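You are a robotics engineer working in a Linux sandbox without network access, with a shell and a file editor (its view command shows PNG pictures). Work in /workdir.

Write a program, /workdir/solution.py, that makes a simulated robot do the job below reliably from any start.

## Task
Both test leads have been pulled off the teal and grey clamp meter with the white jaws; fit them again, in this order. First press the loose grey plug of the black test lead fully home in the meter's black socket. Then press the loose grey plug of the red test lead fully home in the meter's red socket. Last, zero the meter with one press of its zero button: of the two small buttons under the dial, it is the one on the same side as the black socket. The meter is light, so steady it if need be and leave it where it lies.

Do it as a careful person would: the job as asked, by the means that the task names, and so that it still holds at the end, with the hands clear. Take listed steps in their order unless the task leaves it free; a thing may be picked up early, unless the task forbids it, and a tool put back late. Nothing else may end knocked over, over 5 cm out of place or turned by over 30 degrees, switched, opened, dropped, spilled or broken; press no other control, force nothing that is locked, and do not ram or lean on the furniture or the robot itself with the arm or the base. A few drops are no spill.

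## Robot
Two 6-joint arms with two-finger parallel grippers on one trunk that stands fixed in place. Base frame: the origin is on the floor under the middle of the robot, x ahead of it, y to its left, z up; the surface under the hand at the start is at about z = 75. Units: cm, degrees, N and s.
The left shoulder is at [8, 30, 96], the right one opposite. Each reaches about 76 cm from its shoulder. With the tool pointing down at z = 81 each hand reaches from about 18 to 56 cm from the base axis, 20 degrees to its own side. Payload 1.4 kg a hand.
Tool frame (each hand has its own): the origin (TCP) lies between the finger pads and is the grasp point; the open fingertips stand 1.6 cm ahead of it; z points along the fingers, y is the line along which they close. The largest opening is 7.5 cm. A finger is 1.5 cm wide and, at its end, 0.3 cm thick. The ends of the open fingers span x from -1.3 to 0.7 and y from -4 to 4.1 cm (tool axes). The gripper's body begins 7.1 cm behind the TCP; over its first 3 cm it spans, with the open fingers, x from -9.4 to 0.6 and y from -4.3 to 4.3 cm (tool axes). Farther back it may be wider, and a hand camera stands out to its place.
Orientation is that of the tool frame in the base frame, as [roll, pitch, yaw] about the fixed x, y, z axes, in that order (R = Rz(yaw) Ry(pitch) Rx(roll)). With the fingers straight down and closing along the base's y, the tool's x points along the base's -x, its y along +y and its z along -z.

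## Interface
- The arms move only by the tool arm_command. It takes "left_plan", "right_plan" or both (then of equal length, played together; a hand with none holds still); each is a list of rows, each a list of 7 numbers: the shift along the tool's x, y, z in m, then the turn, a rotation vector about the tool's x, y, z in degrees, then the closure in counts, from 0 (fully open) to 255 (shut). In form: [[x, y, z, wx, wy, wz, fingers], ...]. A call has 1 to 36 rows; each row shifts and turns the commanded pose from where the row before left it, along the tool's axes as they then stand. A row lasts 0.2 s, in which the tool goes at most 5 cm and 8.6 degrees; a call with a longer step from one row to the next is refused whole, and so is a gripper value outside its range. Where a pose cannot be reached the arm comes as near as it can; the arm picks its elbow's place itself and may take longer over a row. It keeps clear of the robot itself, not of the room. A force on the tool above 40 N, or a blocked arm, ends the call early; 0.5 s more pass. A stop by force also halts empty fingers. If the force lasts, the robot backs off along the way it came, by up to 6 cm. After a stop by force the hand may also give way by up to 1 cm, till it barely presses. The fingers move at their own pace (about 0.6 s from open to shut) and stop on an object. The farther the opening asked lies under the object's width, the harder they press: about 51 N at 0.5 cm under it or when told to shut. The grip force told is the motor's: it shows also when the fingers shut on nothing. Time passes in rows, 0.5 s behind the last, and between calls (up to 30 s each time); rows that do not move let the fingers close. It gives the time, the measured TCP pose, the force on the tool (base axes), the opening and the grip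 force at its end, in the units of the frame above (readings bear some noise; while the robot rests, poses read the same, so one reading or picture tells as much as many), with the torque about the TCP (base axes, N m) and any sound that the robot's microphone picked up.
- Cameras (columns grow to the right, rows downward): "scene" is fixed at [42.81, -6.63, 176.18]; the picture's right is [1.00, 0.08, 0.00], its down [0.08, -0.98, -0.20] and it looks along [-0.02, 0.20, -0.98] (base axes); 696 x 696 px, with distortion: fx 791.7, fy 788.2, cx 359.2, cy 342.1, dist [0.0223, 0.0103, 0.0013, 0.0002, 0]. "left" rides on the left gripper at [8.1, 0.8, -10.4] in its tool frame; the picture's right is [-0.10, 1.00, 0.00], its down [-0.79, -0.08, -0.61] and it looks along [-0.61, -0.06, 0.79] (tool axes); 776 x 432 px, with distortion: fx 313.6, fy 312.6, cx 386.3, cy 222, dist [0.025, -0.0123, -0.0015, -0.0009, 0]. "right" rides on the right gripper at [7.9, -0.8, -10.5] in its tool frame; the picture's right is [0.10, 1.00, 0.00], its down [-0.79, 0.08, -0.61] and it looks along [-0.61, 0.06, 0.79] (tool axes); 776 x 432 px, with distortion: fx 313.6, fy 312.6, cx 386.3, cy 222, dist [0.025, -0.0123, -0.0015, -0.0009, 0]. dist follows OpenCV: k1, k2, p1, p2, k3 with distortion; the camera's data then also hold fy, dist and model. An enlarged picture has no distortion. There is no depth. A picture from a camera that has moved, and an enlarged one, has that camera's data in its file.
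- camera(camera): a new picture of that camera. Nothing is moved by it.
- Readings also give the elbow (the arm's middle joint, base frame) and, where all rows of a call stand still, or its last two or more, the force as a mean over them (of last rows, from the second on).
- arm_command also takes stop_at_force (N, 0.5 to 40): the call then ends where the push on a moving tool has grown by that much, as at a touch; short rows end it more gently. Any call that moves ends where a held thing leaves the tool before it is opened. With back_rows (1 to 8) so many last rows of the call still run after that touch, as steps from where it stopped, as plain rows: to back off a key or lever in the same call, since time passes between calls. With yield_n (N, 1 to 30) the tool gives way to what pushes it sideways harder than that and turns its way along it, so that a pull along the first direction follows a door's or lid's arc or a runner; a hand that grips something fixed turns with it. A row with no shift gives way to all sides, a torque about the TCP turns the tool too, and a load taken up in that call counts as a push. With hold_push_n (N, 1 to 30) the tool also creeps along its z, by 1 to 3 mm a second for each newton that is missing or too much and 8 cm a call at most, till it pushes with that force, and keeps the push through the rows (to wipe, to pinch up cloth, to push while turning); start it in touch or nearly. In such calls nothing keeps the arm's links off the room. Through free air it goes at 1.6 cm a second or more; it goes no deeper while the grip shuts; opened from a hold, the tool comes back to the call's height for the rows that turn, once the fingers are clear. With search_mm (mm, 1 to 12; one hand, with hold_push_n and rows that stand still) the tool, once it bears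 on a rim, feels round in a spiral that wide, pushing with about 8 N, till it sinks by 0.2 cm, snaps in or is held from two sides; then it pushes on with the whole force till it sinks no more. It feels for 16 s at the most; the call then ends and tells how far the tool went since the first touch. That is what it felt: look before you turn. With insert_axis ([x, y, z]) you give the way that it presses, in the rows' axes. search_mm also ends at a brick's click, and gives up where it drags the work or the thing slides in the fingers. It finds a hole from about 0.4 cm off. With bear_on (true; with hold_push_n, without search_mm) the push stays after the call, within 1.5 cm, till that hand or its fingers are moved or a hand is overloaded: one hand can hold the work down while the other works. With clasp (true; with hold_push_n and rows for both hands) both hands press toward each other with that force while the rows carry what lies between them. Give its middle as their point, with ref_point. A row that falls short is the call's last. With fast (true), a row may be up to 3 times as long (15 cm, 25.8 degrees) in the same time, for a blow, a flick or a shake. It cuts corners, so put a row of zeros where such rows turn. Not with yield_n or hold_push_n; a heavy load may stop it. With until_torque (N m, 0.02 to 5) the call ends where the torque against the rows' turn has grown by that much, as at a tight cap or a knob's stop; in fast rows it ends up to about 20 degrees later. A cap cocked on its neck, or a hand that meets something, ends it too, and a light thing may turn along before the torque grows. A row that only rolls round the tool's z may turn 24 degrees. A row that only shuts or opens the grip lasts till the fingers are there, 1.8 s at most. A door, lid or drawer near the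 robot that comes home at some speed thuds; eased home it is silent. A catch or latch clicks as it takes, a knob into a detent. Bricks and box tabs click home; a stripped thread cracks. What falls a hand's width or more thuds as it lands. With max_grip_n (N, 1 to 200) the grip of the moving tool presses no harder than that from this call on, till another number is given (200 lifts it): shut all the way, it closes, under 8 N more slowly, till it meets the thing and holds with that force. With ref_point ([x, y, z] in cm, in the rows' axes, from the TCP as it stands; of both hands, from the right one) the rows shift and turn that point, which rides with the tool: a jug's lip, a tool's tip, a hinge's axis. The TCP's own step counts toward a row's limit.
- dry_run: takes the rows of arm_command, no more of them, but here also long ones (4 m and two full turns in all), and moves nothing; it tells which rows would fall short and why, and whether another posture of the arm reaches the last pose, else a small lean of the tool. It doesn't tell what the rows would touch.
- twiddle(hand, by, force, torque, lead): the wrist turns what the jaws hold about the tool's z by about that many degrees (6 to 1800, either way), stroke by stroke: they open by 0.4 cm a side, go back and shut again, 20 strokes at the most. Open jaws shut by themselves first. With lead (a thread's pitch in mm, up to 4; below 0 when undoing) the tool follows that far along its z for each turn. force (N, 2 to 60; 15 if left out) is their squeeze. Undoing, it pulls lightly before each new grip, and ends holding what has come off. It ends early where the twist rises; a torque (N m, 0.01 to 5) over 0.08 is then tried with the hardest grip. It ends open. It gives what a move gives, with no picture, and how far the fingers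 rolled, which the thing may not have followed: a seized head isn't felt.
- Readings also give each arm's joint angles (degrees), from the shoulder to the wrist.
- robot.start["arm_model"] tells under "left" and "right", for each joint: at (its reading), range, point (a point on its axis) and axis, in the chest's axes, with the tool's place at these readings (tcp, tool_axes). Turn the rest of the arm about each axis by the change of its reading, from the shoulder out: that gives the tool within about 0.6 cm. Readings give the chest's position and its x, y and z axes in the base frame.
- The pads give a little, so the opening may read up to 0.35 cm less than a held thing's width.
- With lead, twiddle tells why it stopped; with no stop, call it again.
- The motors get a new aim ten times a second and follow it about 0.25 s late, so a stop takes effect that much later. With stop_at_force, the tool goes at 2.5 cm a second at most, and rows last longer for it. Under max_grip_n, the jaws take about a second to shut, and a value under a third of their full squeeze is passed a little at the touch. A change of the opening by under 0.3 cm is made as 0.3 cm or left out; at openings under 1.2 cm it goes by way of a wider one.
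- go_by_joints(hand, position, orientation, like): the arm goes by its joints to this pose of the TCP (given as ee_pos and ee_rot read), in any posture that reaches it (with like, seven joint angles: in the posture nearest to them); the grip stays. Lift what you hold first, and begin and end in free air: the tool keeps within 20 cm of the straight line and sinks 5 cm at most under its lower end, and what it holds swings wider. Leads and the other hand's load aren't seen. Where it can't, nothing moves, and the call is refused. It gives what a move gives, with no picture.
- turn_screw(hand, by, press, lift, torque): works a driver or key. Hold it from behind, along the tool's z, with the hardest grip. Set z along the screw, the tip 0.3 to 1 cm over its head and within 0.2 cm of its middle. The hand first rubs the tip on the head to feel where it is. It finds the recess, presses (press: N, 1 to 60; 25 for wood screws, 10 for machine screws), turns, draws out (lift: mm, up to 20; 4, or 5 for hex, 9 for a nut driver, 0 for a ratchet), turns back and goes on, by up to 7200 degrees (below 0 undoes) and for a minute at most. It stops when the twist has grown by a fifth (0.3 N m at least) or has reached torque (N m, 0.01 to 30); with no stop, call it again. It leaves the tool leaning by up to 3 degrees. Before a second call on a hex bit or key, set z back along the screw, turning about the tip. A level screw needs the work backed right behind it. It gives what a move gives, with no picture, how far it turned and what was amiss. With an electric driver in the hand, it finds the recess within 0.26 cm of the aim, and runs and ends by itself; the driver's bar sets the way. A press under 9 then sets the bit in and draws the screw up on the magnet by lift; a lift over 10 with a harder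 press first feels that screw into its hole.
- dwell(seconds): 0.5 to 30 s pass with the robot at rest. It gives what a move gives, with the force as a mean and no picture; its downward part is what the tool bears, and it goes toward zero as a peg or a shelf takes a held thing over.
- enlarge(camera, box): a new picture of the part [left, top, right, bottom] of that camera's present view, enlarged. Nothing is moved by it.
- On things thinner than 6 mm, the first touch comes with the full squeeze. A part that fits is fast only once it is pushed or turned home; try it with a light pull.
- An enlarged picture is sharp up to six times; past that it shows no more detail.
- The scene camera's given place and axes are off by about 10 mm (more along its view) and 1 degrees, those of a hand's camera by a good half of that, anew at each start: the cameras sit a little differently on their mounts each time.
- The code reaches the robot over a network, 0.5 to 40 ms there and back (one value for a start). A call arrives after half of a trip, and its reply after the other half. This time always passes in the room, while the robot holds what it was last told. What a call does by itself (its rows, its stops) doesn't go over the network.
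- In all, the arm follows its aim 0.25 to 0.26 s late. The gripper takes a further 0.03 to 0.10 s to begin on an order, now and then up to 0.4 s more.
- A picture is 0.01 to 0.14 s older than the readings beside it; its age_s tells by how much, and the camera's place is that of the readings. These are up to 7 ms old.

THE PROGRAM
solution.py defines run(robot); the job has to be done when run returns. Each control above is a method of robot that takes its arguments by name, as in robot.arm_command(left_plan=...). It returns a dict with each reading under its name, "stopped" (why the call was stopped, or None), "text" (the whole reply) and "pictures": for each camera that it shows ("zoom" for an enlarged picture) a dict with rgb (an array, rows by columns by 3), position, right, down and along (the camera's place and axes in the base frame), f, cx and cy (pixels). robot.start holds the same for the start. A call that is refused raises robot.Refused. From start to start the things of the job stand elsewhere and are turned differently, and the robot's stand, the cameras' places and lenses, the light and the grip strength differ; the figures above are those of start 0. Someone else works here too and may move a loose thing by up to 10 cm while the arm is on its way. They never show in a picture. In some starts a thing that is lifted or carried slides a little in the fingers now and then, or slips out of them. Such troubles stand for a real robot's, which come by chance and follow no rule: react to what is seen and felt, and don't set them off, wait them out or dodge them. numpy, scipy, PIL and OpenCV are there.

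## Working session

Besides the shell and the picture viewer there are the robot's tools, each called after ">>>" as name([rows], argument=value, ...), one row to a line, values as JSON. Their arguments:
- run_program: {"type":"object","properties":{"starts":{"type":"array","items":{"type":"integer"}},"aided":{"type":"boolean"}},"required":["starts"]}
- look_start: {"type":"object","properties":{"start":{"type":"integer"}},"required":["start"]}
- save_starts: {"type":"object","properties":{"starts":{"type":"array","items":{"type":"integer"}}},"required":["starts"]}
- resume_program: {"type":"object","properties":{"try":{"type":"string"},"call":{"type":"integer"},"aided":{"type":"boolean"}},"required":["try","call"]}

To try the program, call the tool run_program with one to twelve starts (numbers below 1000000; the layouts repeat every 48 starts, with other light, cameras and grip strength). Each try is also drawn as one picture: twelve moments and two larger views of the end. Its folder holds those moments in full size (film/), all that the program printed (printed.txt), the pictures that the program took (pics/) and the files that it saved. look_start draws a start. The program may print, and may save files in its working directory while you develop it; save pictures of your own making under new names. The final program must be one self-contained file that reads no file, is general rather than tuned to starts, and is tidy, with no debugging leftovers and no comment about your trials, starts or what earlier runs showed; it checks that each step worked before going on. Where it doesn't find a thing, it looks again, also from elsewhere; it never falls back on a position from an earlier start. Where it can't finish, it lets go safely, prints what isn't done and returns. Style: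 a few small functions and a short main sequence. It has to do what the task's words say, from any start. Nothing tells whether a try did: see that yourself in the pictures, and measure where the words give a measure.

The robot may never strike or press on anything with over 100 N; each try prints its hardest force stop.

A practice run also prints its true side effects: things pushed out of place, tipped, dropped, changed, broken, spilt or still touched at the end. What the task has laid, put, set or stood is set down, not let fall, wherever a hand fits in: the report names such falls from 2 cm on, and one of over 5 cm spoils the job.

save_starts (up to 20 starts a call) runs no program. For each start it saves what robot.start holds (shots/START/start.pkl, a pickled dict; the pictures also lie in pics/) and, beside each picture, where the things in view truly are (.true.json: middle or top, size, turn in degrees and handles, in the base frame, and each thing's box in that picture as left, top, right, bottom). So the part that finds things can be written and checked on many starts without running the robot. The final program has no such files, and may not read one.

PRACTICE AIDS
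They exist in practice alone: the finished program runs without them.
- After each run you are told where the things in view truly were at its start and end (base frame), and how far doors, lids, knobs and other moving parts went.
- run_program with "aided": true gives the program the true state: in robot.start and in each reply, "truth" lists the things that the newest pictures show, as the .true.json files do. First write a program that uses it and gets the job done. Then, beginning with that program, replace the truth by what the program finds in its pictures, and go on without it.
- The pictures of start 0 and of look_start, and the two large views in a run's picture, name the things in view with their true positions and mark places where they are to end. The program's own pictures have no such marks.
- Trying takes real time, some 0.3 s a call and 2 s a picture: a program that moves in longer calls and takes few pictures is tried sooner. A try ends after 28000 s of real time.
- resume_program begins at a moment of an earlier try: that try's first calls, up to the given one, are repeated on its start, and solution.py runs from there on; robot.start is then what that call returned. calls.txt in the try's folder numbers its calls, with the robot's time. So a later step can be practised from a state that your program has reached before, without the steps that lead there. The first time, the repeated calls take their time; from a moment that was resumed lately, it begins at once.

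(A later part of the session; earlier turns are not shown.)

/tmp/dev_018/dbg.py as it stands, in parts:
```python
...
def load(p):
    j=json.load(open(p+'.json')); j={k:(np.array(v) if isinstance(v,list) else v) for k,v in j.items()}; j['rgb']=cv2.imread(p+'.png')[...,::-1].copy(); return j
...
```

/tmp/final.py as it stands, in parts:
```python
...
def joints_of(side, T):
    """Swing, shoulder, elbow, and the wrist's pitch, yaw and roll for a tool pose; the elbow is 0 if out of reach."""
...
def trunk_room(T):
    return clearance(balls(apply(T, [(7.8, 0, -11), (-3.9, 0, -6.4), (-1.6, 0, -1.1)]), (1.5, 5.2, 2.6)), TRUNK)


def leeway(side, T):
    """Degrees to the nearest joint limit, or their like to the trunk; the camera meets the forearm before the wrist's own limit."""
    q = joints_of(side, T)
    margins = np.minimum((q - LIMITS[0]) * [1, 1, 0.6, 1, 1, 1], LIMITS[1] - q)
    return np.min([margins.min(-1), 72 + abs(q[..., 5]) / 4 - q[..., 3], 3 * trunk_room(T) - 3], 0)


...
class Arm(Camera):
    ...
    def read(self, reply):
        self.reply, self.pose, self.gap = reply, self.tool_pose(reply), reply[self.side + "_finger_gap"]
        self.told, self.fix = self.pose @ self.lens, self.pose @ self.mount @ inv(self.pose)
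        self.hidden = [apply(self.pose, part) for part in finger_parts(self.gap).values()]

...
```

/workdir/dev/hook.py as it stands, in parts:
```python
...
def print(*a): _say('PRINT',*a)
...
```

```bash
cd /workdir/dev; cat hook.py; cat build.sh lim.sh s.sh ed.py; cat e11.py
```

```text
# ================= development hook
import pickle as _pickle, time as _time, traceback as _tb
np.set_printoptions(precision=2, suppress=True, linewidth=200)
_LOG=[]; _TXT=[]; _S={'t':0,'n':0,'view':None}; _LIMIT=globals().get('_LIMIT',620)
class _Late(Exception): pass
def _say(*a): _TXT.append(f"{_S['n']:3d} {_S['t']:5.1f} "+' '.join(str(x) for x in a))
def print(*a): _say('PRINT',*a)
def _pp(T): return f"{T[:3,3]} z{T[:3,2]} h{bearing(T[:3,0]):.0f}"
def _tl(T): return f"h{heading_of(T):.0f} t{np.degrees(np.arcsin(-T[2,0])):.0f} r{np.degrees(np.arcsin(T[2,1])):.0f}"
class _Robot:
    def __init__(s,r): s.r=r; s.start=r.start; s.Refused=r.Refused
    def __getattr__(s,name):
        def call(**k):
            if _S['t']>_LIMIT: raise _Late()
            rep=getattr(s.r,name)(**k); _S['n']+=1; _S['t']=rep.get('time_s',_S['t']); _S['reply']=rep
            if rep.get('stopped'): _say('STOPPED',rep['stopped'])
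            if rep.get('heard'): _say('HEARD',rep['heard'])
            if name=='arm_command':
                odd=[l for l in rep['text'].split('\n') if l.strip() and 'joints allow' not in l and 'stops so far' not in l and not l.startswith(('left_','right_','time_s','chest','heard','It is shown','pictures'))]
                if odd: _say('  text',' / '.join(odd)[:260])
            return rep
        return call
def _wrap(owner,name,after,before=None):
    f=owner[name] if isinstance(owner,dict) else getattr(owner,name)
    def g(*a,**k):
        if before: before(*a,**k)
        r=f(*a,**k)
        if after: after(r,*a,**k)
        return r
    if isinstance(owner,dict): owner[name]=g
    else: setattr(owner,name,g)
def _look(v,cam,*a):
    p=dict(_S['reply']['pictures']['zoom']); p['rgb']=cv2.imencode('.jpg',p['rgb'],[1,93])[1]
    v.log=dict(tag='view',riders=v.riders,n=_S['n'],cam=cam.name,pic=p,cast=cam.cast,fix=cam.fix,hidden=v.hidden,pose=getattr(cam,'pose',None),gap=getattr(cam,'gap',None),fits=[]); _LOG.append(v.log)
def _kind(model):
    return 'meter' if model is meter_model else next((c for c in PLUGS if any(cell.cell_contents is PLUGS[c] for cell in model.__closure__)),'finger')
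def _best(r,view,model,guesses,*a,**k):
    view.log['hidden']=view.hidden; view.log['fits'].append((_kind(model),r[0],float(r[1]),float(r[2]),guesses[0]))
    _say(' fit',view.log['cam'],_kind(model),_pp(r[0]),f'{r[1]:.2f} {r[2]:.0f} moved',r[0][:3,3]-guesses[0][:3,3],f'{degrees_between(r[0],guesses[0]):.0f}')
def _play(r,arm,poses):
    _say('  move',arm.side[0],len(poses),arm.pose[:3,3],_tl(arm.pose),'lag',arm.aim[:3,3]-arm.pose[:3,3],'F',np.array(arm.reply[arm.side+'_force']),'gap',arm.gap,f'lee{leeway(arm.side,arm.aim):.0f}')
    _LOG.append(dict(tag='move',n=_S['n'],side=arm.side,aim=arm.aim,pose=arm.pose))
_G=globals()
_wrap(Camera,'look',_look); _wrap(_G,'best_fit',_best); _wrap(Arm,'play',_play)
_wrap(Arm,'calibrate',lambda r,arm:_say('MOUNT',arm.side,arm.mount[:3,3]))
_wrap(Arm,'press',lambda r,arm,p,f:_say('PRESS',f))
_wrap(Arm,'tap',None,lambda *a:_say('TAP'))
_wrap(Target,'follow',lambda r,t:t.arm.colour and t.thing is THE_METER and _say('  base',(inv(t.pose)@t.arm.pose@t.arm.held)[:3,3]-SOCKETS[t.arm.colour]))
_wrap(Arm,'nudge',None,lambda arm,shift,*a:_say(' nudge',shift))
_wrap(Arm,'settle',None,lambda arm,goal,way:_say(' settle',apply(goal,TIP)-apply(arm.pose,TIP),f'{degrees_between(goal,arm.pose):.1f}'))
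_wrap(Bench,'rehearse',lambda r,*a:_say('REHEARSE',r,_S['reply']['text'][:170]))
_wrap(Bench,'survey',lambda r,b:_say('SURVEY',_pp(b.meter),list(b.seated),b.zeroed))
_wrap(Bench,'find_plug',lambda r,b,c:_say('PLUG',c,_pp(r[0]),'anchor',r[1].anchor[:2],f'free {r[1].free:.0f} ease {r[1].ease:.0f} lacks {lacking(c,r[1]):.0f} spots {len(b.spots)}'))
_wrap(_G,'reach_for',lambda r,*a:_say('GRASP',r[1].side,r[1].sequel,_pp(r[0].pose),f'cost {r[1].cost:.1f} flip {int(r[1].tool[0,0]>0)}',_tl(r[0].pose@r[1].tool),f'right {degrees_between(r[1].tool,r[1].shut):.0f}'))
_wrap(_G,'take',lambda r,t,*a:_say('TAKEN',t.arm.gap))
_wrap(_G,'carry',lambda r,*a:_say('CARRY yaw',round(bearing(r[1][:3,0])),_tl(r[0].arm.pose)))
def _ins(r,bench,meter,seat): _say('INSERT',r)
_wrap(_G,'insert',_ins)
for _n in ('draw_lead','hand_over','lay_down','zero_meter'): _wrap(_G,_n,lambda r,*a,_n=_n:_say('DONE',_n),lambda *a,_n=_n:_say('BEGIN',_n))
_run=run
def run(robot):
    try: _run(_Robot(robot)); _say('END')
    except _Late: _say('LATE')
    except Exception: _say('CRASH',_tb.format_exc())
    finally:
        _pickle.dump(_LOG,open('log.pkl','wb')); open('log.txt','w').write('\n'.join(_TXT)+'\n')
cd /workdir; cat dev/p[1-6]_*.py > /tmp/final.py; if [ "$1" = final ]; then cp /tmp/final.py solution.py; else cat /tmp/final.py dev/hook.py $1 > solution.py; fi; python3 -c "exec(open('solution.py').read())" && wc -l solution.py
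# build with a sim-time limit
cd /workdir; sh dev/build.sh >/dev/null; sed -i "s/globals().get('_LIMIT',[0-9]*)/$1/" solution.py; grep -c "_LIMIT=$1" solution.py
# summary of a run's log
for d in "$@"; do echo "== $d"; grep -E '^ *[0-9]+ +[0-9.]+ [A-Z]|  text|File|Error' runs/$d/log.txt | grep -v -E 'MOUNT|text stops so far|text stopped in|HEARD snap|REHEARSE True|DONE|BEGIN zero|TAP' | sed -E 's/  */ /g; s/z\[[^]]*\] (h-?[0-9]+ )(\[.*)?/\1/; s/anchor \[[^]]*\] //; s/free inf //; s/lacks -inf //; s/spots [0-9]+//; s/Starting this step again/AGAIN/; s/^ ?([0-9]+) [0-9.]+ /\1 /' | awk '{if($2=="PRESS"||$2=="TAKEN"||$2=="INSERT"||$2=="HEARD"||$2=="CARRY"||$2=="END"||$2=="BEGIN"){printf " | %s",$0}else printf "\n%s",$0}END{print ""}' | cut -c1-${W:-260} | head -${N:-40}; done
def sub(f,a,b):
    f='/workdir/dev/'+[n for n in __import__('os').listdir('/workdir/dev') if n.startswith(f) and n.endswith('.py')][0]
    s=open(f).read(); assert s.count(a)==1,(f,s.count(a),a); open(f,'w').write(s.replace(a,b))
def cut(f,a,b,new=''):
    f='/workdir/dev/'+[n for n in __import__('os').listdir('/workdir/dev') if n.startswith(f) and n.endswith('.py')][0]
    s=open(f).read(); i=s.index(a); j=s.index(b,i) if b else len(s); open(f,'w').write(s[:i]+new+s[j:]); return s[i:j]
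SH=np.eye(6)[1]
def _rate(arm): return -levers(arm.side,arm.pose,TIP)[1,2]
def _js(arm): return joints_of(arm.side,arm.aim)
def _ramp(arm,q,n,hold=1): arm.play(list(pose_at(arm.side,np.vstack([np.linspace(_js(arm),q,n+1)[1:]]+[q]*hold))))
def sE(arm,spot):
    for _ in range(30):
        if _clicks(arm): break
        arm.nudge(_step(arm,spot,0.08))

def _wind(arm,F): return -F*levers(arm.side,arm.pose,TIP)[:,2]/np.radians(100)/STIFFNESS
def sP(arm,spot):
    for _ in range(30):
        if _clicks(arm): break
        _ramp(arm,_js(arm)+_wind(arm,0.22),1,0)
def sQ(arm,spot): _ramp(arm,_js(arm)+_wind(arm,4.5),30)
def sW(arm,spot): _ramp(arm,_js(arm)+np.eye(6)[3]*8,24)
def sV(arm,spot): _ramp(arm,_js(arm)+np.eye(6)[2]*2.5,20)
def sL(arm,spot): _ramp(arm,_js(arm)+_wind(arm,5.5),1)
def f2(arm,q): _ramp(arm,_js(arm)-4.2*SH,1,0)
def f4(arm,q):
    T=pose_at(arm.side,joints_of(arm.side,arm.pose)-7*SH); arm.read(arm.link.call('arm_command',**arm.plan([T]),fast=True)); arm.aim=T
def f6(arm,q):
    T=shifted(arm.aim,3*Z-4*arm.aim[:3,2]); arm.read(arm.link.call('arm_command',**arm.plan([T]),fast=True)); arm.aim=T
def run(robot):
    bench=Bench(robot); bench.survey(); out=[]
    bench.seated={'black':SEATS['black'][25],'red':SEATS['red'][35]}; bench.seated_parts=lambda:[]
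    rng=np.random.default_rng(int(bench.meter[0,3]*100)); tried=[]
    bench.doubt=lambda what,poses:sum(8*ramp(degrees_between(poses,T),60,0) for T in tried)
    for k in range(2):
        line=''
        try:
            arm=bench.use(min(SHOULDER,key=lambda side:choose_press(bench,side)[0])); arm.opening=0
            cost,press=choose_press(bench,arm.side); tried.append(press); need(cost<HOPELESS,'reach')
            arm.travel(hover(arm.side,bench.meters[arm.side]@press)); meter=bench.sight_meter(arm)
            line=f"{arm.side[0]} h{heading_of(press):.0f} t{np.degrees(np.arcsin(-press[2,0])):.0f}:"
            close_in(meter,lambda:press,-Z,[(3.5,0.5)]); follow=meter.follow
            for j,s in enumerate([s for _ in range(4) for s in rng.permutation([sE,sP,sQ,sW,sV,sL])]):
              try:
                meter.follow=follow if j%3==0 else lambda:None
                ahead=(0 if s is sE else 0.17)*unit(press[:3,2]*[1,1,0]); spot=close_in(meter,lambda:shifted(press,ahead),-Z,[(1.0,0.2)])
                arm.link.sounds=''; _near(arm,spot,0.5); early=_clicks(arm); q=_js(arm); f=(f2,f4,f6)[rng.integers(3)]
                if not early: s(arm,spot)
                c=_clicks(arm); d=(inv(meter.pose)[:3,:3]@(_tip(arm)-spot))+ahead; F=arm.reply[arm.side+'_force'][2]
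                f(arm,q)
                line+=f" {'n' if early else s.__name__[1]}{c}"+(f"+{_clicks(arm)-c}{f.__name__}" if _clicks(arm)>c else '')
                out.append(dict(k=k,side=arm.side,press=press,s='near' if early else s.__name__,f=f.__name__,c=c,total=_clicks(arm),d=d,F=F))
              except Trouble as t:
                line+=f' [{s.__name__} {str(t)[:30]}]'; arm.flinch()
            arm.release()
        except Trouble as t:
            line+=f'trouble {t}'; arm.release()
        out.append(line)
    import pickle; pickle.dump(out,open('out.pkl','wb'))
```

```bash
cd /workdir/dev; sed -n 55,100p p5_plan.py; cat t20.py; cat e10.py | head -30; cat xp.py; ls
```

```text
    ok = cost < HOPELESS
    if ok.any():
        cost[ok] += shortfall(clearance(fingers(poses[ok], gap), solids), room) + shortfall(clearance(hand(poses[ok], gap), solids), 1.2)
    return cost


def discomfort(poses):
    """A hand that leans far sees the bench poorly."""
    return ((np.degrees(np.arcsin(np.clip(-poses[..., 2, 0], -1, 1))) - 12) / 18) ** 2


def cheapest(costs, *stacks):
    best = np.unravel_index(costs.argmin(), costs.shape)
    return costs[best], *(np.broadcast_to(stack, (*costs.shape, 4, 4))[best] for stack in stacks)


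def first_clear(costs, rooms, clear, *stacks):
    """The cheapest choice for two arms that passes the test; those like one that fails, or with no more room, cost more."""
    costs = costs + np.zeros_like(rooms)
    for _ in range(30):
        cost, *choice = cheapest(costs, *stacks)
        if cost >= HOPELESS or clear is None or clear(*choice):
            return cost, *choice
        failed = costs.argmin()
        costs += 3 * (rooms < rooms.flat[failed] + 0.7) + 3 * (norm((stacks[-1] - choice[-1])[..., :3, 3], axis=-1) < 0.01)
    return HOPELESS, *choice


# ---------------------------------------------------------------- leads

class Lead(NamedTuple):
    """In the meter's frame: where a lead stays put and where it heads for, its length up to there if pinned, and the turn that straightens it."""
    anchor: np.ndarray
    course: np.ndarray
    free: float
    ease: float


def read_lead(view, colour, plug, meter):
    """A lead counts as pinned if it heads into the meter or goes out of sight at its edge, and does not show on its face."""
    points, shows = trace_lead(view, colour, plug)
    points, plug = apply(inv(meter), points) * [1, 1, 0] - 1.55 * Z, inv(meter) @ plug
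    onward = points + (points - points[np.maximum(np.arange(len(points)) - 3, 0)])
    gaps, gaps_onward = (clearance(balls(course[:, None]), meter_solids(np.eye(4))) for course in (points, onward))
    lengths, first = LEAD_STEP * np.arange(len(points)), np.append(gaps[:-1] < 0.5, True).argmax()
    spare, there = lengths - norm(points - SOCKETS[colour], axis=1), slice(first, first + 10)
# offline planner over all layouts
exec(open('/workdir/dev/dbg.py').read())
S={**pickle.load(open('dev/scene0.pkl','rb')),**pickle.load(open('dev/scene1.pkl','rb'))}
class B:
    def __init__(s,m): s.meter=m; s.seated={}; s.failed=[]; s.meters={k:m for k in SHOULDER}; s.arms={k:type('A',(),{'drift':0*Z}) for k in SHOULDER}
    def solids(s,m): return meter_solids(m)+[x for c,seat in s.seated.items() for x in plug_solids(c,m@seat)]
    def doubt(s,k,T): return 0
def tl(T): return np.degrees(np.arcsin(-T[2,0]))
for s in map(int,sys.argv[1:]):
    q,cast,o=S[s]; v=View(q,cast,np.eye(4)); b=B(o['meter']); line=f'{s:2d}'; t0=time.time()
    for c in PLUGS:
        P=o[c].copy(); P[2,3]+=TABLE-apply(P,THE_PLUG[c].corners)[:,2].min(); lead=read_lead(v,c,P,b.meter); b.hindrance=hindrance(b) if c=='black' else 0
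        line+=f' | {c[0]} l{angle(P[:3,2],Z):.0f} e{lead.ease:.0f}'; sides=list(SHOULDER); nb=None
        if lead.free<99: line+=f' PIN{lead.free:.0f}/{lacking(c,lead):.0f}'
        sides=[choose_puller(b,c,P,lead)] if lacking(c,lead)>0 else list(SHOULDER)
        G=grasps(b,c,{k:P for k in sides},lead)
        if not G: line+=' NONE'; continue
        g=G[0]; line+=f' {g.cost:.0f} {g.side[0]} {g.sequel[:4]} t{tl(P@g.tool):.0f} r{degrees_between(g.tool,g.shut):.0f}'; side=g.side; held=inv(g.shut); st=heading_of(P@g.shut)[None]+lead.ease
        if lacking(c,lead)>0:
            cost,hold,wait,sh=choose_pull(b,side,c,held,shifted(P,first_lift(P,lead)),lead); line+=f' PULL {cost:.0f} x{hold[0,3]:.0f} turn{degrees_between(wait,P@g.shut):.0f} {sh[:3,3].round()}'
        if g.sequel=='hand over':
            cost,pl,take=choose_meeting(b,g.side,c,held,lead); side=OTHER[side]; held=inv(take); st=None; line+=f' M{cost:.0f} f{int(take[0,0]>0)}'
        cost,seat=cheapest(*seat_costs(b,side,c,held[None],lead,st)); b.seated[c]=seat
        line+=f' seat {cost:.0f} y{bearing(seat[:3,0]):.0f} t{tl(b.meter@seat@inv(held)):.0f} L{lead_costs(c,lead,seat[None])[0]:.0f}'
    cost,p,side=min(((*choose_press(b,sd),sd) for sd in SHOULDER),key=lambda t:t[0])
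    print(line,f'| z {cost:.0f} {side[0]} t{tl(b.meter@p):.0f} {time.time()-t0:.0f}s',flush=True)
SH=np.eye(6)[1]
def _rate(arm): return -levers(arm.side,arm.pose,TIP)[1,2]
def _js(arm): return joints_of(arm.side,arm.aim)
def _ramp(arm,q,n,hold=1): arm.play(list(pose_at(arm.side,np.vstack([np.linspace(_js(arm),q,n+1)[1:]]+[q]*hold))))
def sE(arm,spot):
    for _ in range(30):
        if _clicks(arm): break
        arm.nudge(_step(arm,spot,0.08))
def sF(arm,spot): _ramp(arm,joints_of(arm.side,_goal(arm,_step(arm,spot,1.4))),20)
def sG(arm,spot): _ramp(arm,_js(arm)+SH*1.6/_rate(arm),1)
def sK(arm,spot): _ramp(arm,_js(arm)+SH*1.6/_rate(arm),16)
def sH(arm,spot): _ramp(arm,joints_of(arm.side,_goal(arm,_step(arm,spot,1.6))),2)
def sI(arm,spot):
    arm.read(arm.link.call('arm_command',**arm.plan([arm.aim]*6),hold_push_n=3,insert_axis=[float(v) for v in arm.aim[:3,:3].T@arm.way]))
def sL(arm,spot):
    q=joints_of(arm.side,_goal(arm,_step(arm,spot,0.5)))-4*levers(arm.side,arm.pose,TIP)[:,2]/np.radians(100)/STIFFNESS*[1,1.3,1,0.3,0.3,0.3]
    _ramp(arm,q,1)
def f1(arm,q): arm.flinch()
def f2(arm,q): _ramp(arm,_js(arm)-4.2*SH,1,0)
def f3(arm,q): _ramp(arm,_js(arm)-4.2*SH,14,0)
def run(robot):
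    bench=Bench(robot); bench.survey(); out=[]
    bench.seated={'black':SEATS['black'][25],'red':SEATS['red'][35]}; bench.seated_parts=lambda:[]
    rng=np.random.default_rng(int(bench.meter[0,3]*100)); tried=[]
    bench.doubt=lambda what,poses:sum(8*ramp(degrees_between(poses,T),60,0) for T in tried)
    for k in range(3):
        line=''
        try:
            arm=bench.use(min(SHOULDER,key=lambda side:choose_press(bench,side)[0])); arm.opening=0
            cost,press=choose_press(bench,arm.side); tried.append(press); need(cost<HOPELESS,'reach')
# build an experiment: python3 dev/xp.py RUN CALL bodyfile
import sys,pickle,numpy as np
run,call,body=sys.argv[1],int(sys.argv[2]),sys.argv[3]
L=pickle.load(open(f'/workdir/runs/{run}/log.pkl','rb'))
mv=[l for l in L if l['tag']=='move' and l['n']<=call][-1]
fits=[f for l in L if l['tag']=='view' and l['n']<=call for f in l['fits'] if f[0]=='meter']
vw=[l for l in L if l['tag']=='view' and l['n']<=call and l['cam']==mv['side']][-1]
src=''.join(open(f'/workdir/dev/{n}').read() for n in ('p1_geom.py','p2_shapes.py','p3_vision.py','p4_arm.py'))
src+=f'''
SIDE={mv['side']!r}; AIM=np.array({mv['aim'].tolist()}); METER_POSE=np.array({fits[-1][1].tolist()}); MOUNT=np.array({(np.linalg.inv(vw['pose'])@vw['fix']@vw['pose']).tolist()}); CAST=np.array({vw['cast'].tolist()})
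np.set_printoptions(precision=2,suppress=True,linewidth=200)
def make(robot,opening=0):
    arm=Arm.__new__(Arm); arm.link=Link(robot); arm.side=arm.name=SIDE; arm.opening=opening; arm.mount=MOUNT; arm.aim=AIM; arm.lens=np.eye(4); arm.senses=np.ones(6)
    arm.read(robot.dwell(seconds=0.5)); return arm
def travel_of(robot):
    r=robot.enlarge(camera='scene',box=[300,350,696,696])
    return [(t['name'][6:10],t.get('now')) for t in r.get('truth',[]) if 'now' in t and 'meter' in t['name']]
def tell(arm,tag,extra=''):
    print(tag,'tip',apply(inv(METER_POSE),apply(arm.pose,TIP))-ZERO,'lag',arm.aim[:3,3]-arm.pose[:3,3],'F',np.array(arm.reply[SIDE+'_force']),arm.reply.get('heard'),extra)
'''+open(body).read()
open('/workdir/solution.py','w').write(src)
base.py
build.sh
dbg.py
e1.py
e10.py
e11.py
e2.py
e3.py
e4.py
e5.py
e6.py
e7.py
e8.py
e8h.py
e9.py
e_coll.py
ecommon.py
ed.py
hook.py
lim.sh
mviews.pkl
old_p2_shapes.py
old_p3_vision.py
p1_geom.py
p2_shapes.py
p3_vision.py
p4_arm.py
p5_plan.py
p6_job.py
s.sh
scene0.pkl
scene1.pkl
sheet.py
show.py
t1.py
t10.py
t11.py
t12.py
t13.py
t14.py
t15.py
t16.py
t17.py
t18.py
t19.py
t2.py
t20.py
t21.py
t22.py
t23.py
t24.py
t25.py
t26.py
t27.py
t3.py
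t30.py
t31.py
t32.py
t33.py
t34.py
t35.py
t36.py
t4.py
t40.py
t5.py
t6.py
t7.py
t8.py
t9.py
tab.py
v1
xp.py
```

```bash
cd /workdir; ls runs | tail -50 | tr '\n' ' '; echo; grep -n -E "short|out of reach|not come" runs/027_start3/log.txt | head -20; cat dev/e8h.py | head -30
```

```text
017_start12 017_start13 017_start2 017_start3 017_start6 017_start7 017_start8 018_start0 018_start1 018_start10 018_start11 018_start14 018_start15 018_start16 018_start17 018_start18 018_start4 018_start5 018_start9 019_start9 020_start9 021_start9 022_start11 022_start15 022_start17 022_start18 022_start19 022_start20 022_start22 022_start24 022_start25 022_start5 023_start17 024_start0 024_start2 024_start21 024_start25 024_start3 024_start30 024_start34 024_start9 025_start0 026_start0 026_start2 026_start3 026_start9 027_start0 027_start2 027_start3 027_start9 
407:263 361.8   text left hand out of reach, approached as far as the arm can: row 3 (row 3: the arm can't take that pose from this posture; short by 1.0 cm and 2.0 degrees)
457:299 430.1   text left hand out of reach, approached as far as the arm can: row 7 (row 7: the arm can't take that pose from this posture; short by 0.6 cm and 0.0 degrees)
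475:312 456.6   text left hand out of reach, approached as far as the arm can: row 2 (row 2: the arm can't take that pose from this posture; short by 0.8 cm and 4.0 degrees)
507:328 476.4   text left hand out of reach, approached as far as the arm can: row 3 (row 3: the arm can't take that pose from this posture; short by 0.4 cm and 4.0 degrees)
510:330 478.6   text left hand out of reach, approached as far as the arm can: row 1 (row 1: the arm can't take that pose from this posture; short by 0.8 cm and 5.0 degrees)
513:332 480.6   text left hand out of reach, approached as far as the arm can: row 1 (row 1: the arm can't take that pose from this posture; short by 0.5 cm and 4.0 degrees)
516:334 482.9   text left hand out of reach, approached as far as the arm can: row 1 (row 1: the arm can't take that pose from this posture; short by 0.8 cm and 4.0 degrees)
519:336 485.0   text left hand out of reach, approached as far as the arm can: row 1 (row 1: the arm can't take that pose from this posture; short by 0.5 cm and 5.0 degrees)
522:338 487.0   text left hand out of reach, approached as far as the arm can: row 1 (row 1: the arm can't take that pose from this posture; short by 0.3 cm and 5.0 degrees)
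525:340 489.1   text left hand out of reach, approached as far as the arm can: row 1 (row 1: the arm can't take that pose from this posture; short by 0.8 cm and 5.0 degrees)
528:342 491.1   text left hand out of reach, approached as far as the arm can: row 1 (row 1: the arm can't take that pose from this posture; short by 0.7 cm and 5.0 degrees)
531:344 492.9   text left hand out of reach, approached as far as the arm can: row 1 (row 1: the arm can't take that pose from this posture; short by 0.4 cm and 6.0 degrees)
534:346 494.8   text left hand out of reach, approached as far as the arm can: row 1 (row 1: the arm can't take that pose from this posture; short by 1.0 cm and 5.0 degrees)
537:348 496.6   text left hand out of reach, approached as far as the arm can: row 1 (row 1: the arm can't take that pose from this posture; short by 0.9 cm and 5.0 degrees)
540:350 498.5   text left hand out of reach, approached as far as the arm can: row 1 (row 1: the arm can't take that pose from this posture; short by 1.1 cm and 6.0 degrees)
543:352 500.4   text left hand out of reach, approached as far as the arm can: row 1 (row 1: the arm can't take that pose from this posture; short by 1.4 cm and 6.0 degrees)
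546:354 502.2   text left hand out of reach, approached as far as the arm can: row 1 (row 1: the arm can't take that pose from this posture; short by 1.3 cm and 6.0 degrees)
556:364 514.4   text left hand out of reach, approached as far as the arm can: row 1 (row 1: the arm can't take that pose from this posture; short by 0.8 cm and 0.0 degrees)


def _tip(arm): return apply(arm.pose,TIP)
def _clicks(arm): return arm.link.sounds.count('click')
def _goal(arm,shift):
    joints = joints_of(arm.side, arm.aim)
    trials = pose_at(arm.side, joints + np.diag(arm.senses))
    effects = np.hstack([apply(trials, TIP) - apply(arm.aim, TIP), 0.035 * turn_of(trials[:, :3, :3] @ arm.aim[:3, :3].T)])
    return pose_at(arm.side, joints + arm.senses * nnls(effects.T, np.append(shift, np.zeros(3)))[0])
def _step(arm,spot,d):
    miss=spot-_tip(arm); return miss+(d-miss@arm.way)*arm.way
def _near(arm,spot,h):
    for _ in range(12):
        ahead=(spot-_tip(arm))@arm.way
        if ahead<h or _clicks(arm): return
        arm.nudge(_step(arm,spot,min(0.2,ahead-h+0.06)))
def _up(arm,T): return steps(T,pose_at(arm.side, joints_of(arm.side, arm.pose) - 3 * np.eye(6)[1]),3,8)
def sA(arm,spot):
    for _ in range(18):
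        if _clicks(arm): break
        arm.nudge(_step(arm,spot,0.2))
    return _
def sB(arm,spot):
    _near(arm,spot,0.5)
    for _ in range(4):
        if _clicks(arm): break
        arm.nudge(_step(arm,spot,0.9),0.5)
    return _
def sC(arm,spot):
    _near(arm,spot,0.5)
```

```bash
cd /workdir; sed -n 395,412p runs/027_start3/log.txt | cut -c1-200; cat > /tmp/q.py <<'E'
exec(open('/workdir/dev/dbg.py').read())
L=pickle.load(open('runs/027_start3/log.pkl','rb'))
for l in L:
    if l['tag']=='move' and l['side']=='left' and (255<l['n']<266 or 295<l['n']<300 or 326<l['n']<340): print(l['n'],joints_of('left',l['aim']).round(1),joints_of('left',l['pose']).round(1),leeway('left',l['aim']).round(1),trunk_room(l['aim']).round(1))
E
python3 /tmp/q.py; python3 - <<'E'
import pickle
s=pickle.load(open('/workdir/shots/0/start.pkl','rb'))
for j in s['arm_model']['left']['joints'] if isinstance(s['arm_model']['left'],dict) and 'joints' in s['arm_model']['left'] else [s['arm_model']['left']]: print(j)
E
```

```text
254 337.4   move r 2 [55.1  -2.01 81.89] h57 t33 r1 lag [-1.01  0.28 -0.59] F [1.  0.2 1.6] gap 0.0 lee24
254 337.4  nudge [-0.12 -0.04 -0.2 ]
255 338.3   move r 2 [55.03 -2.04 81.54] h57 t33 r1 lag [-1.06  0.27 -0.44] F [ 1.1 -0.3  1.2] gap 0.0 lee25
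255 338.3  nudge [-0.05  0.   -0.11]
256 339.2   move r 2 [54.93 -1.99 81.44] h57 t33 r1 lag [-1.    0.22 -0.45] F [1.7 0.  1.1] gap 0.0 lee25
257 345.9 HEARD click, click, click, click
257 345.9   move r 31 [54.58 -2.19 80.84] h57 t31 r1 lag [-2.48 -0.82 -2.44] F [-1.8 -0.9  3.1] gap 0.0 lee25
259 348.2   move r 5 [56.61 -1.93 91.37] h57 t36 r-2 lag [-0.75  0.15  1.15] F [-2.2 -0.4 -2.2] gap 0.0 lee17
260 352.4   move r 18 [ 26.24 -45.17  94.01] h-34 t15 r0 lag [-1.24  0.17 -0.01] F [ 3.6 -2.6  1.4] gap 0.0 lee15
261 356.5   move l 18 [54.49  1.29 86.17] h-81 t40 r-4 lag [-0.24 -0.18 -0.64] F [ 0.7 -0.6  0. ] gap 0.0 lee14
262 356.5  fit left meter [51.57 -2.92 77.98] z[ 0.05 -0.06  1.  ] h-11 0.68 276 moved [ 0.87 -0.62 -0.12] 5
262 356.5  settle [ 0.93 -3.6  -3.15] 4.6
263 361.8   text left hand out of reach, approached as far as the arm can: row 3 (row 3: the arm can't take that pose from this posture; short by 1.0 cm and 2.0 degrees)
263 361.8   move l 12 [54.3  -1.56 84.45] h-82 t36 r-5 lag [0. 0. 0.] F [ 1.1 -0.2  0.1] gap 0.0 lee-4
264 361.8  fit left meter [51.27  2.13 82.01] z[ 0.31 -0.11  0.95] h-35 0.06 18 moved [-0.3   5.05  4.02] 28
265 361.8  fit left meter [50.78 -2.51 77.58] z[ 0.06 -0.06  1.  ] h-11 0.67 288 moved [-0.79  0.41 -0.41] 1
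265 361.8  settle [ 0.42 -0.48 -1.86] 1.7
266 367.4   move l 9 [54.87 -2.39 82.64] h-81 t36 r-2 lag [-0.2   0.34 -0.05] F [ 5.8 -3.1  0.6] gap 0.0 lee3
261 [-23.7  60.1  32.8  51.9 -35.6  49.6] [-23.6  60.   31.5  52.9 -35.2  49.1] 13.7 32.0
263 [-27.4  75.8   2.7  67.9 -30.8  47.2] [-27.4  75.8   2.7  67.9 -30.8  47.2] -4.4 32.0
296 [-27.2  81.2   0.   64.6 -30.7  47.7] [-27.9  69.9  20.   51.5 -29.4  46.6] -6.0 32.6
299 [-28.1  76.8   4.9  61.8 -29.4  46.9] [-28.1  76.8   4.9  61.8 -29.4  46.9] -3.1 32.6
329 [-27.9  72.7   0.   66.6 -29.2  46.6] [-28.   71.4   0.   64.7 -29.1  46.5] -6.0 33.6
331 [-27.9  69.6   0.   66.3 -29.2  46.6] [-27.9  65.    9.2  61.5 -29.2  46.7] -6.0 34.5
333 [-27.9  64.    5.5  64.1 -29.2  46.5] [-28.   65.1   3.1  66.6 -29.   46.5] -2.7 35.1
335 [-28.   62.9   3.3  65.8 -29.   46.5] [-27.9  61.8   4.2  64.9 -29.   46.6] -4.0 35.7
337 [-28.   58.7   4.3  64.9 -29.   46.6] [-28.   59.    0.   65.8 -29.   46.5] -3.4 37.0
339 [-28.   55.3   3.1  65.3 -29.   46.5] [-28.   57.    3.5  66.2 -29.   46.5] -4.1 38.5
{'at': [-0.27, 26.56, 0.0, 93.34, 59.5, 89.6, -0.27], 'range': [[-148.0, 173.0], [-88.0, 118.0], [0.0, 0.0], [2.0, 175.0], [-88.0, 88.0], [2.0, 178.0], [-118.0, 118.0]], 'point': [[6.0, 30.0, -4.09], [8.0, 30.01, 0.0], [8.0, 30.01, 0.0], [19.8, 30.06, 23.61], [44.03, 30.18, 16.6], [48.06, 30.2, 9.25], [44.15, 30.16, 5.67]], 'axis': [[0.0, 0.0, -1.0], [-0.0047, 1.0, 0.0], [0.0, 0.0, 0.0], [-0.0047, 1.0, 0.0], [-0.0047, 1.0, 0.0], [0.9999, 0.0047, 0.0106], [-0.0106, 0.007, 0.9999]], 'slides': [False, False, False, False, False, False, False], 'tcp': [39.89, 30.06, -7.47], 'tool_axes': [[-0.9999, -0.0001, -0.0106], [0.0, 1.0, -0.007], [0.0106, -0.007, -0.9999]]}
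```

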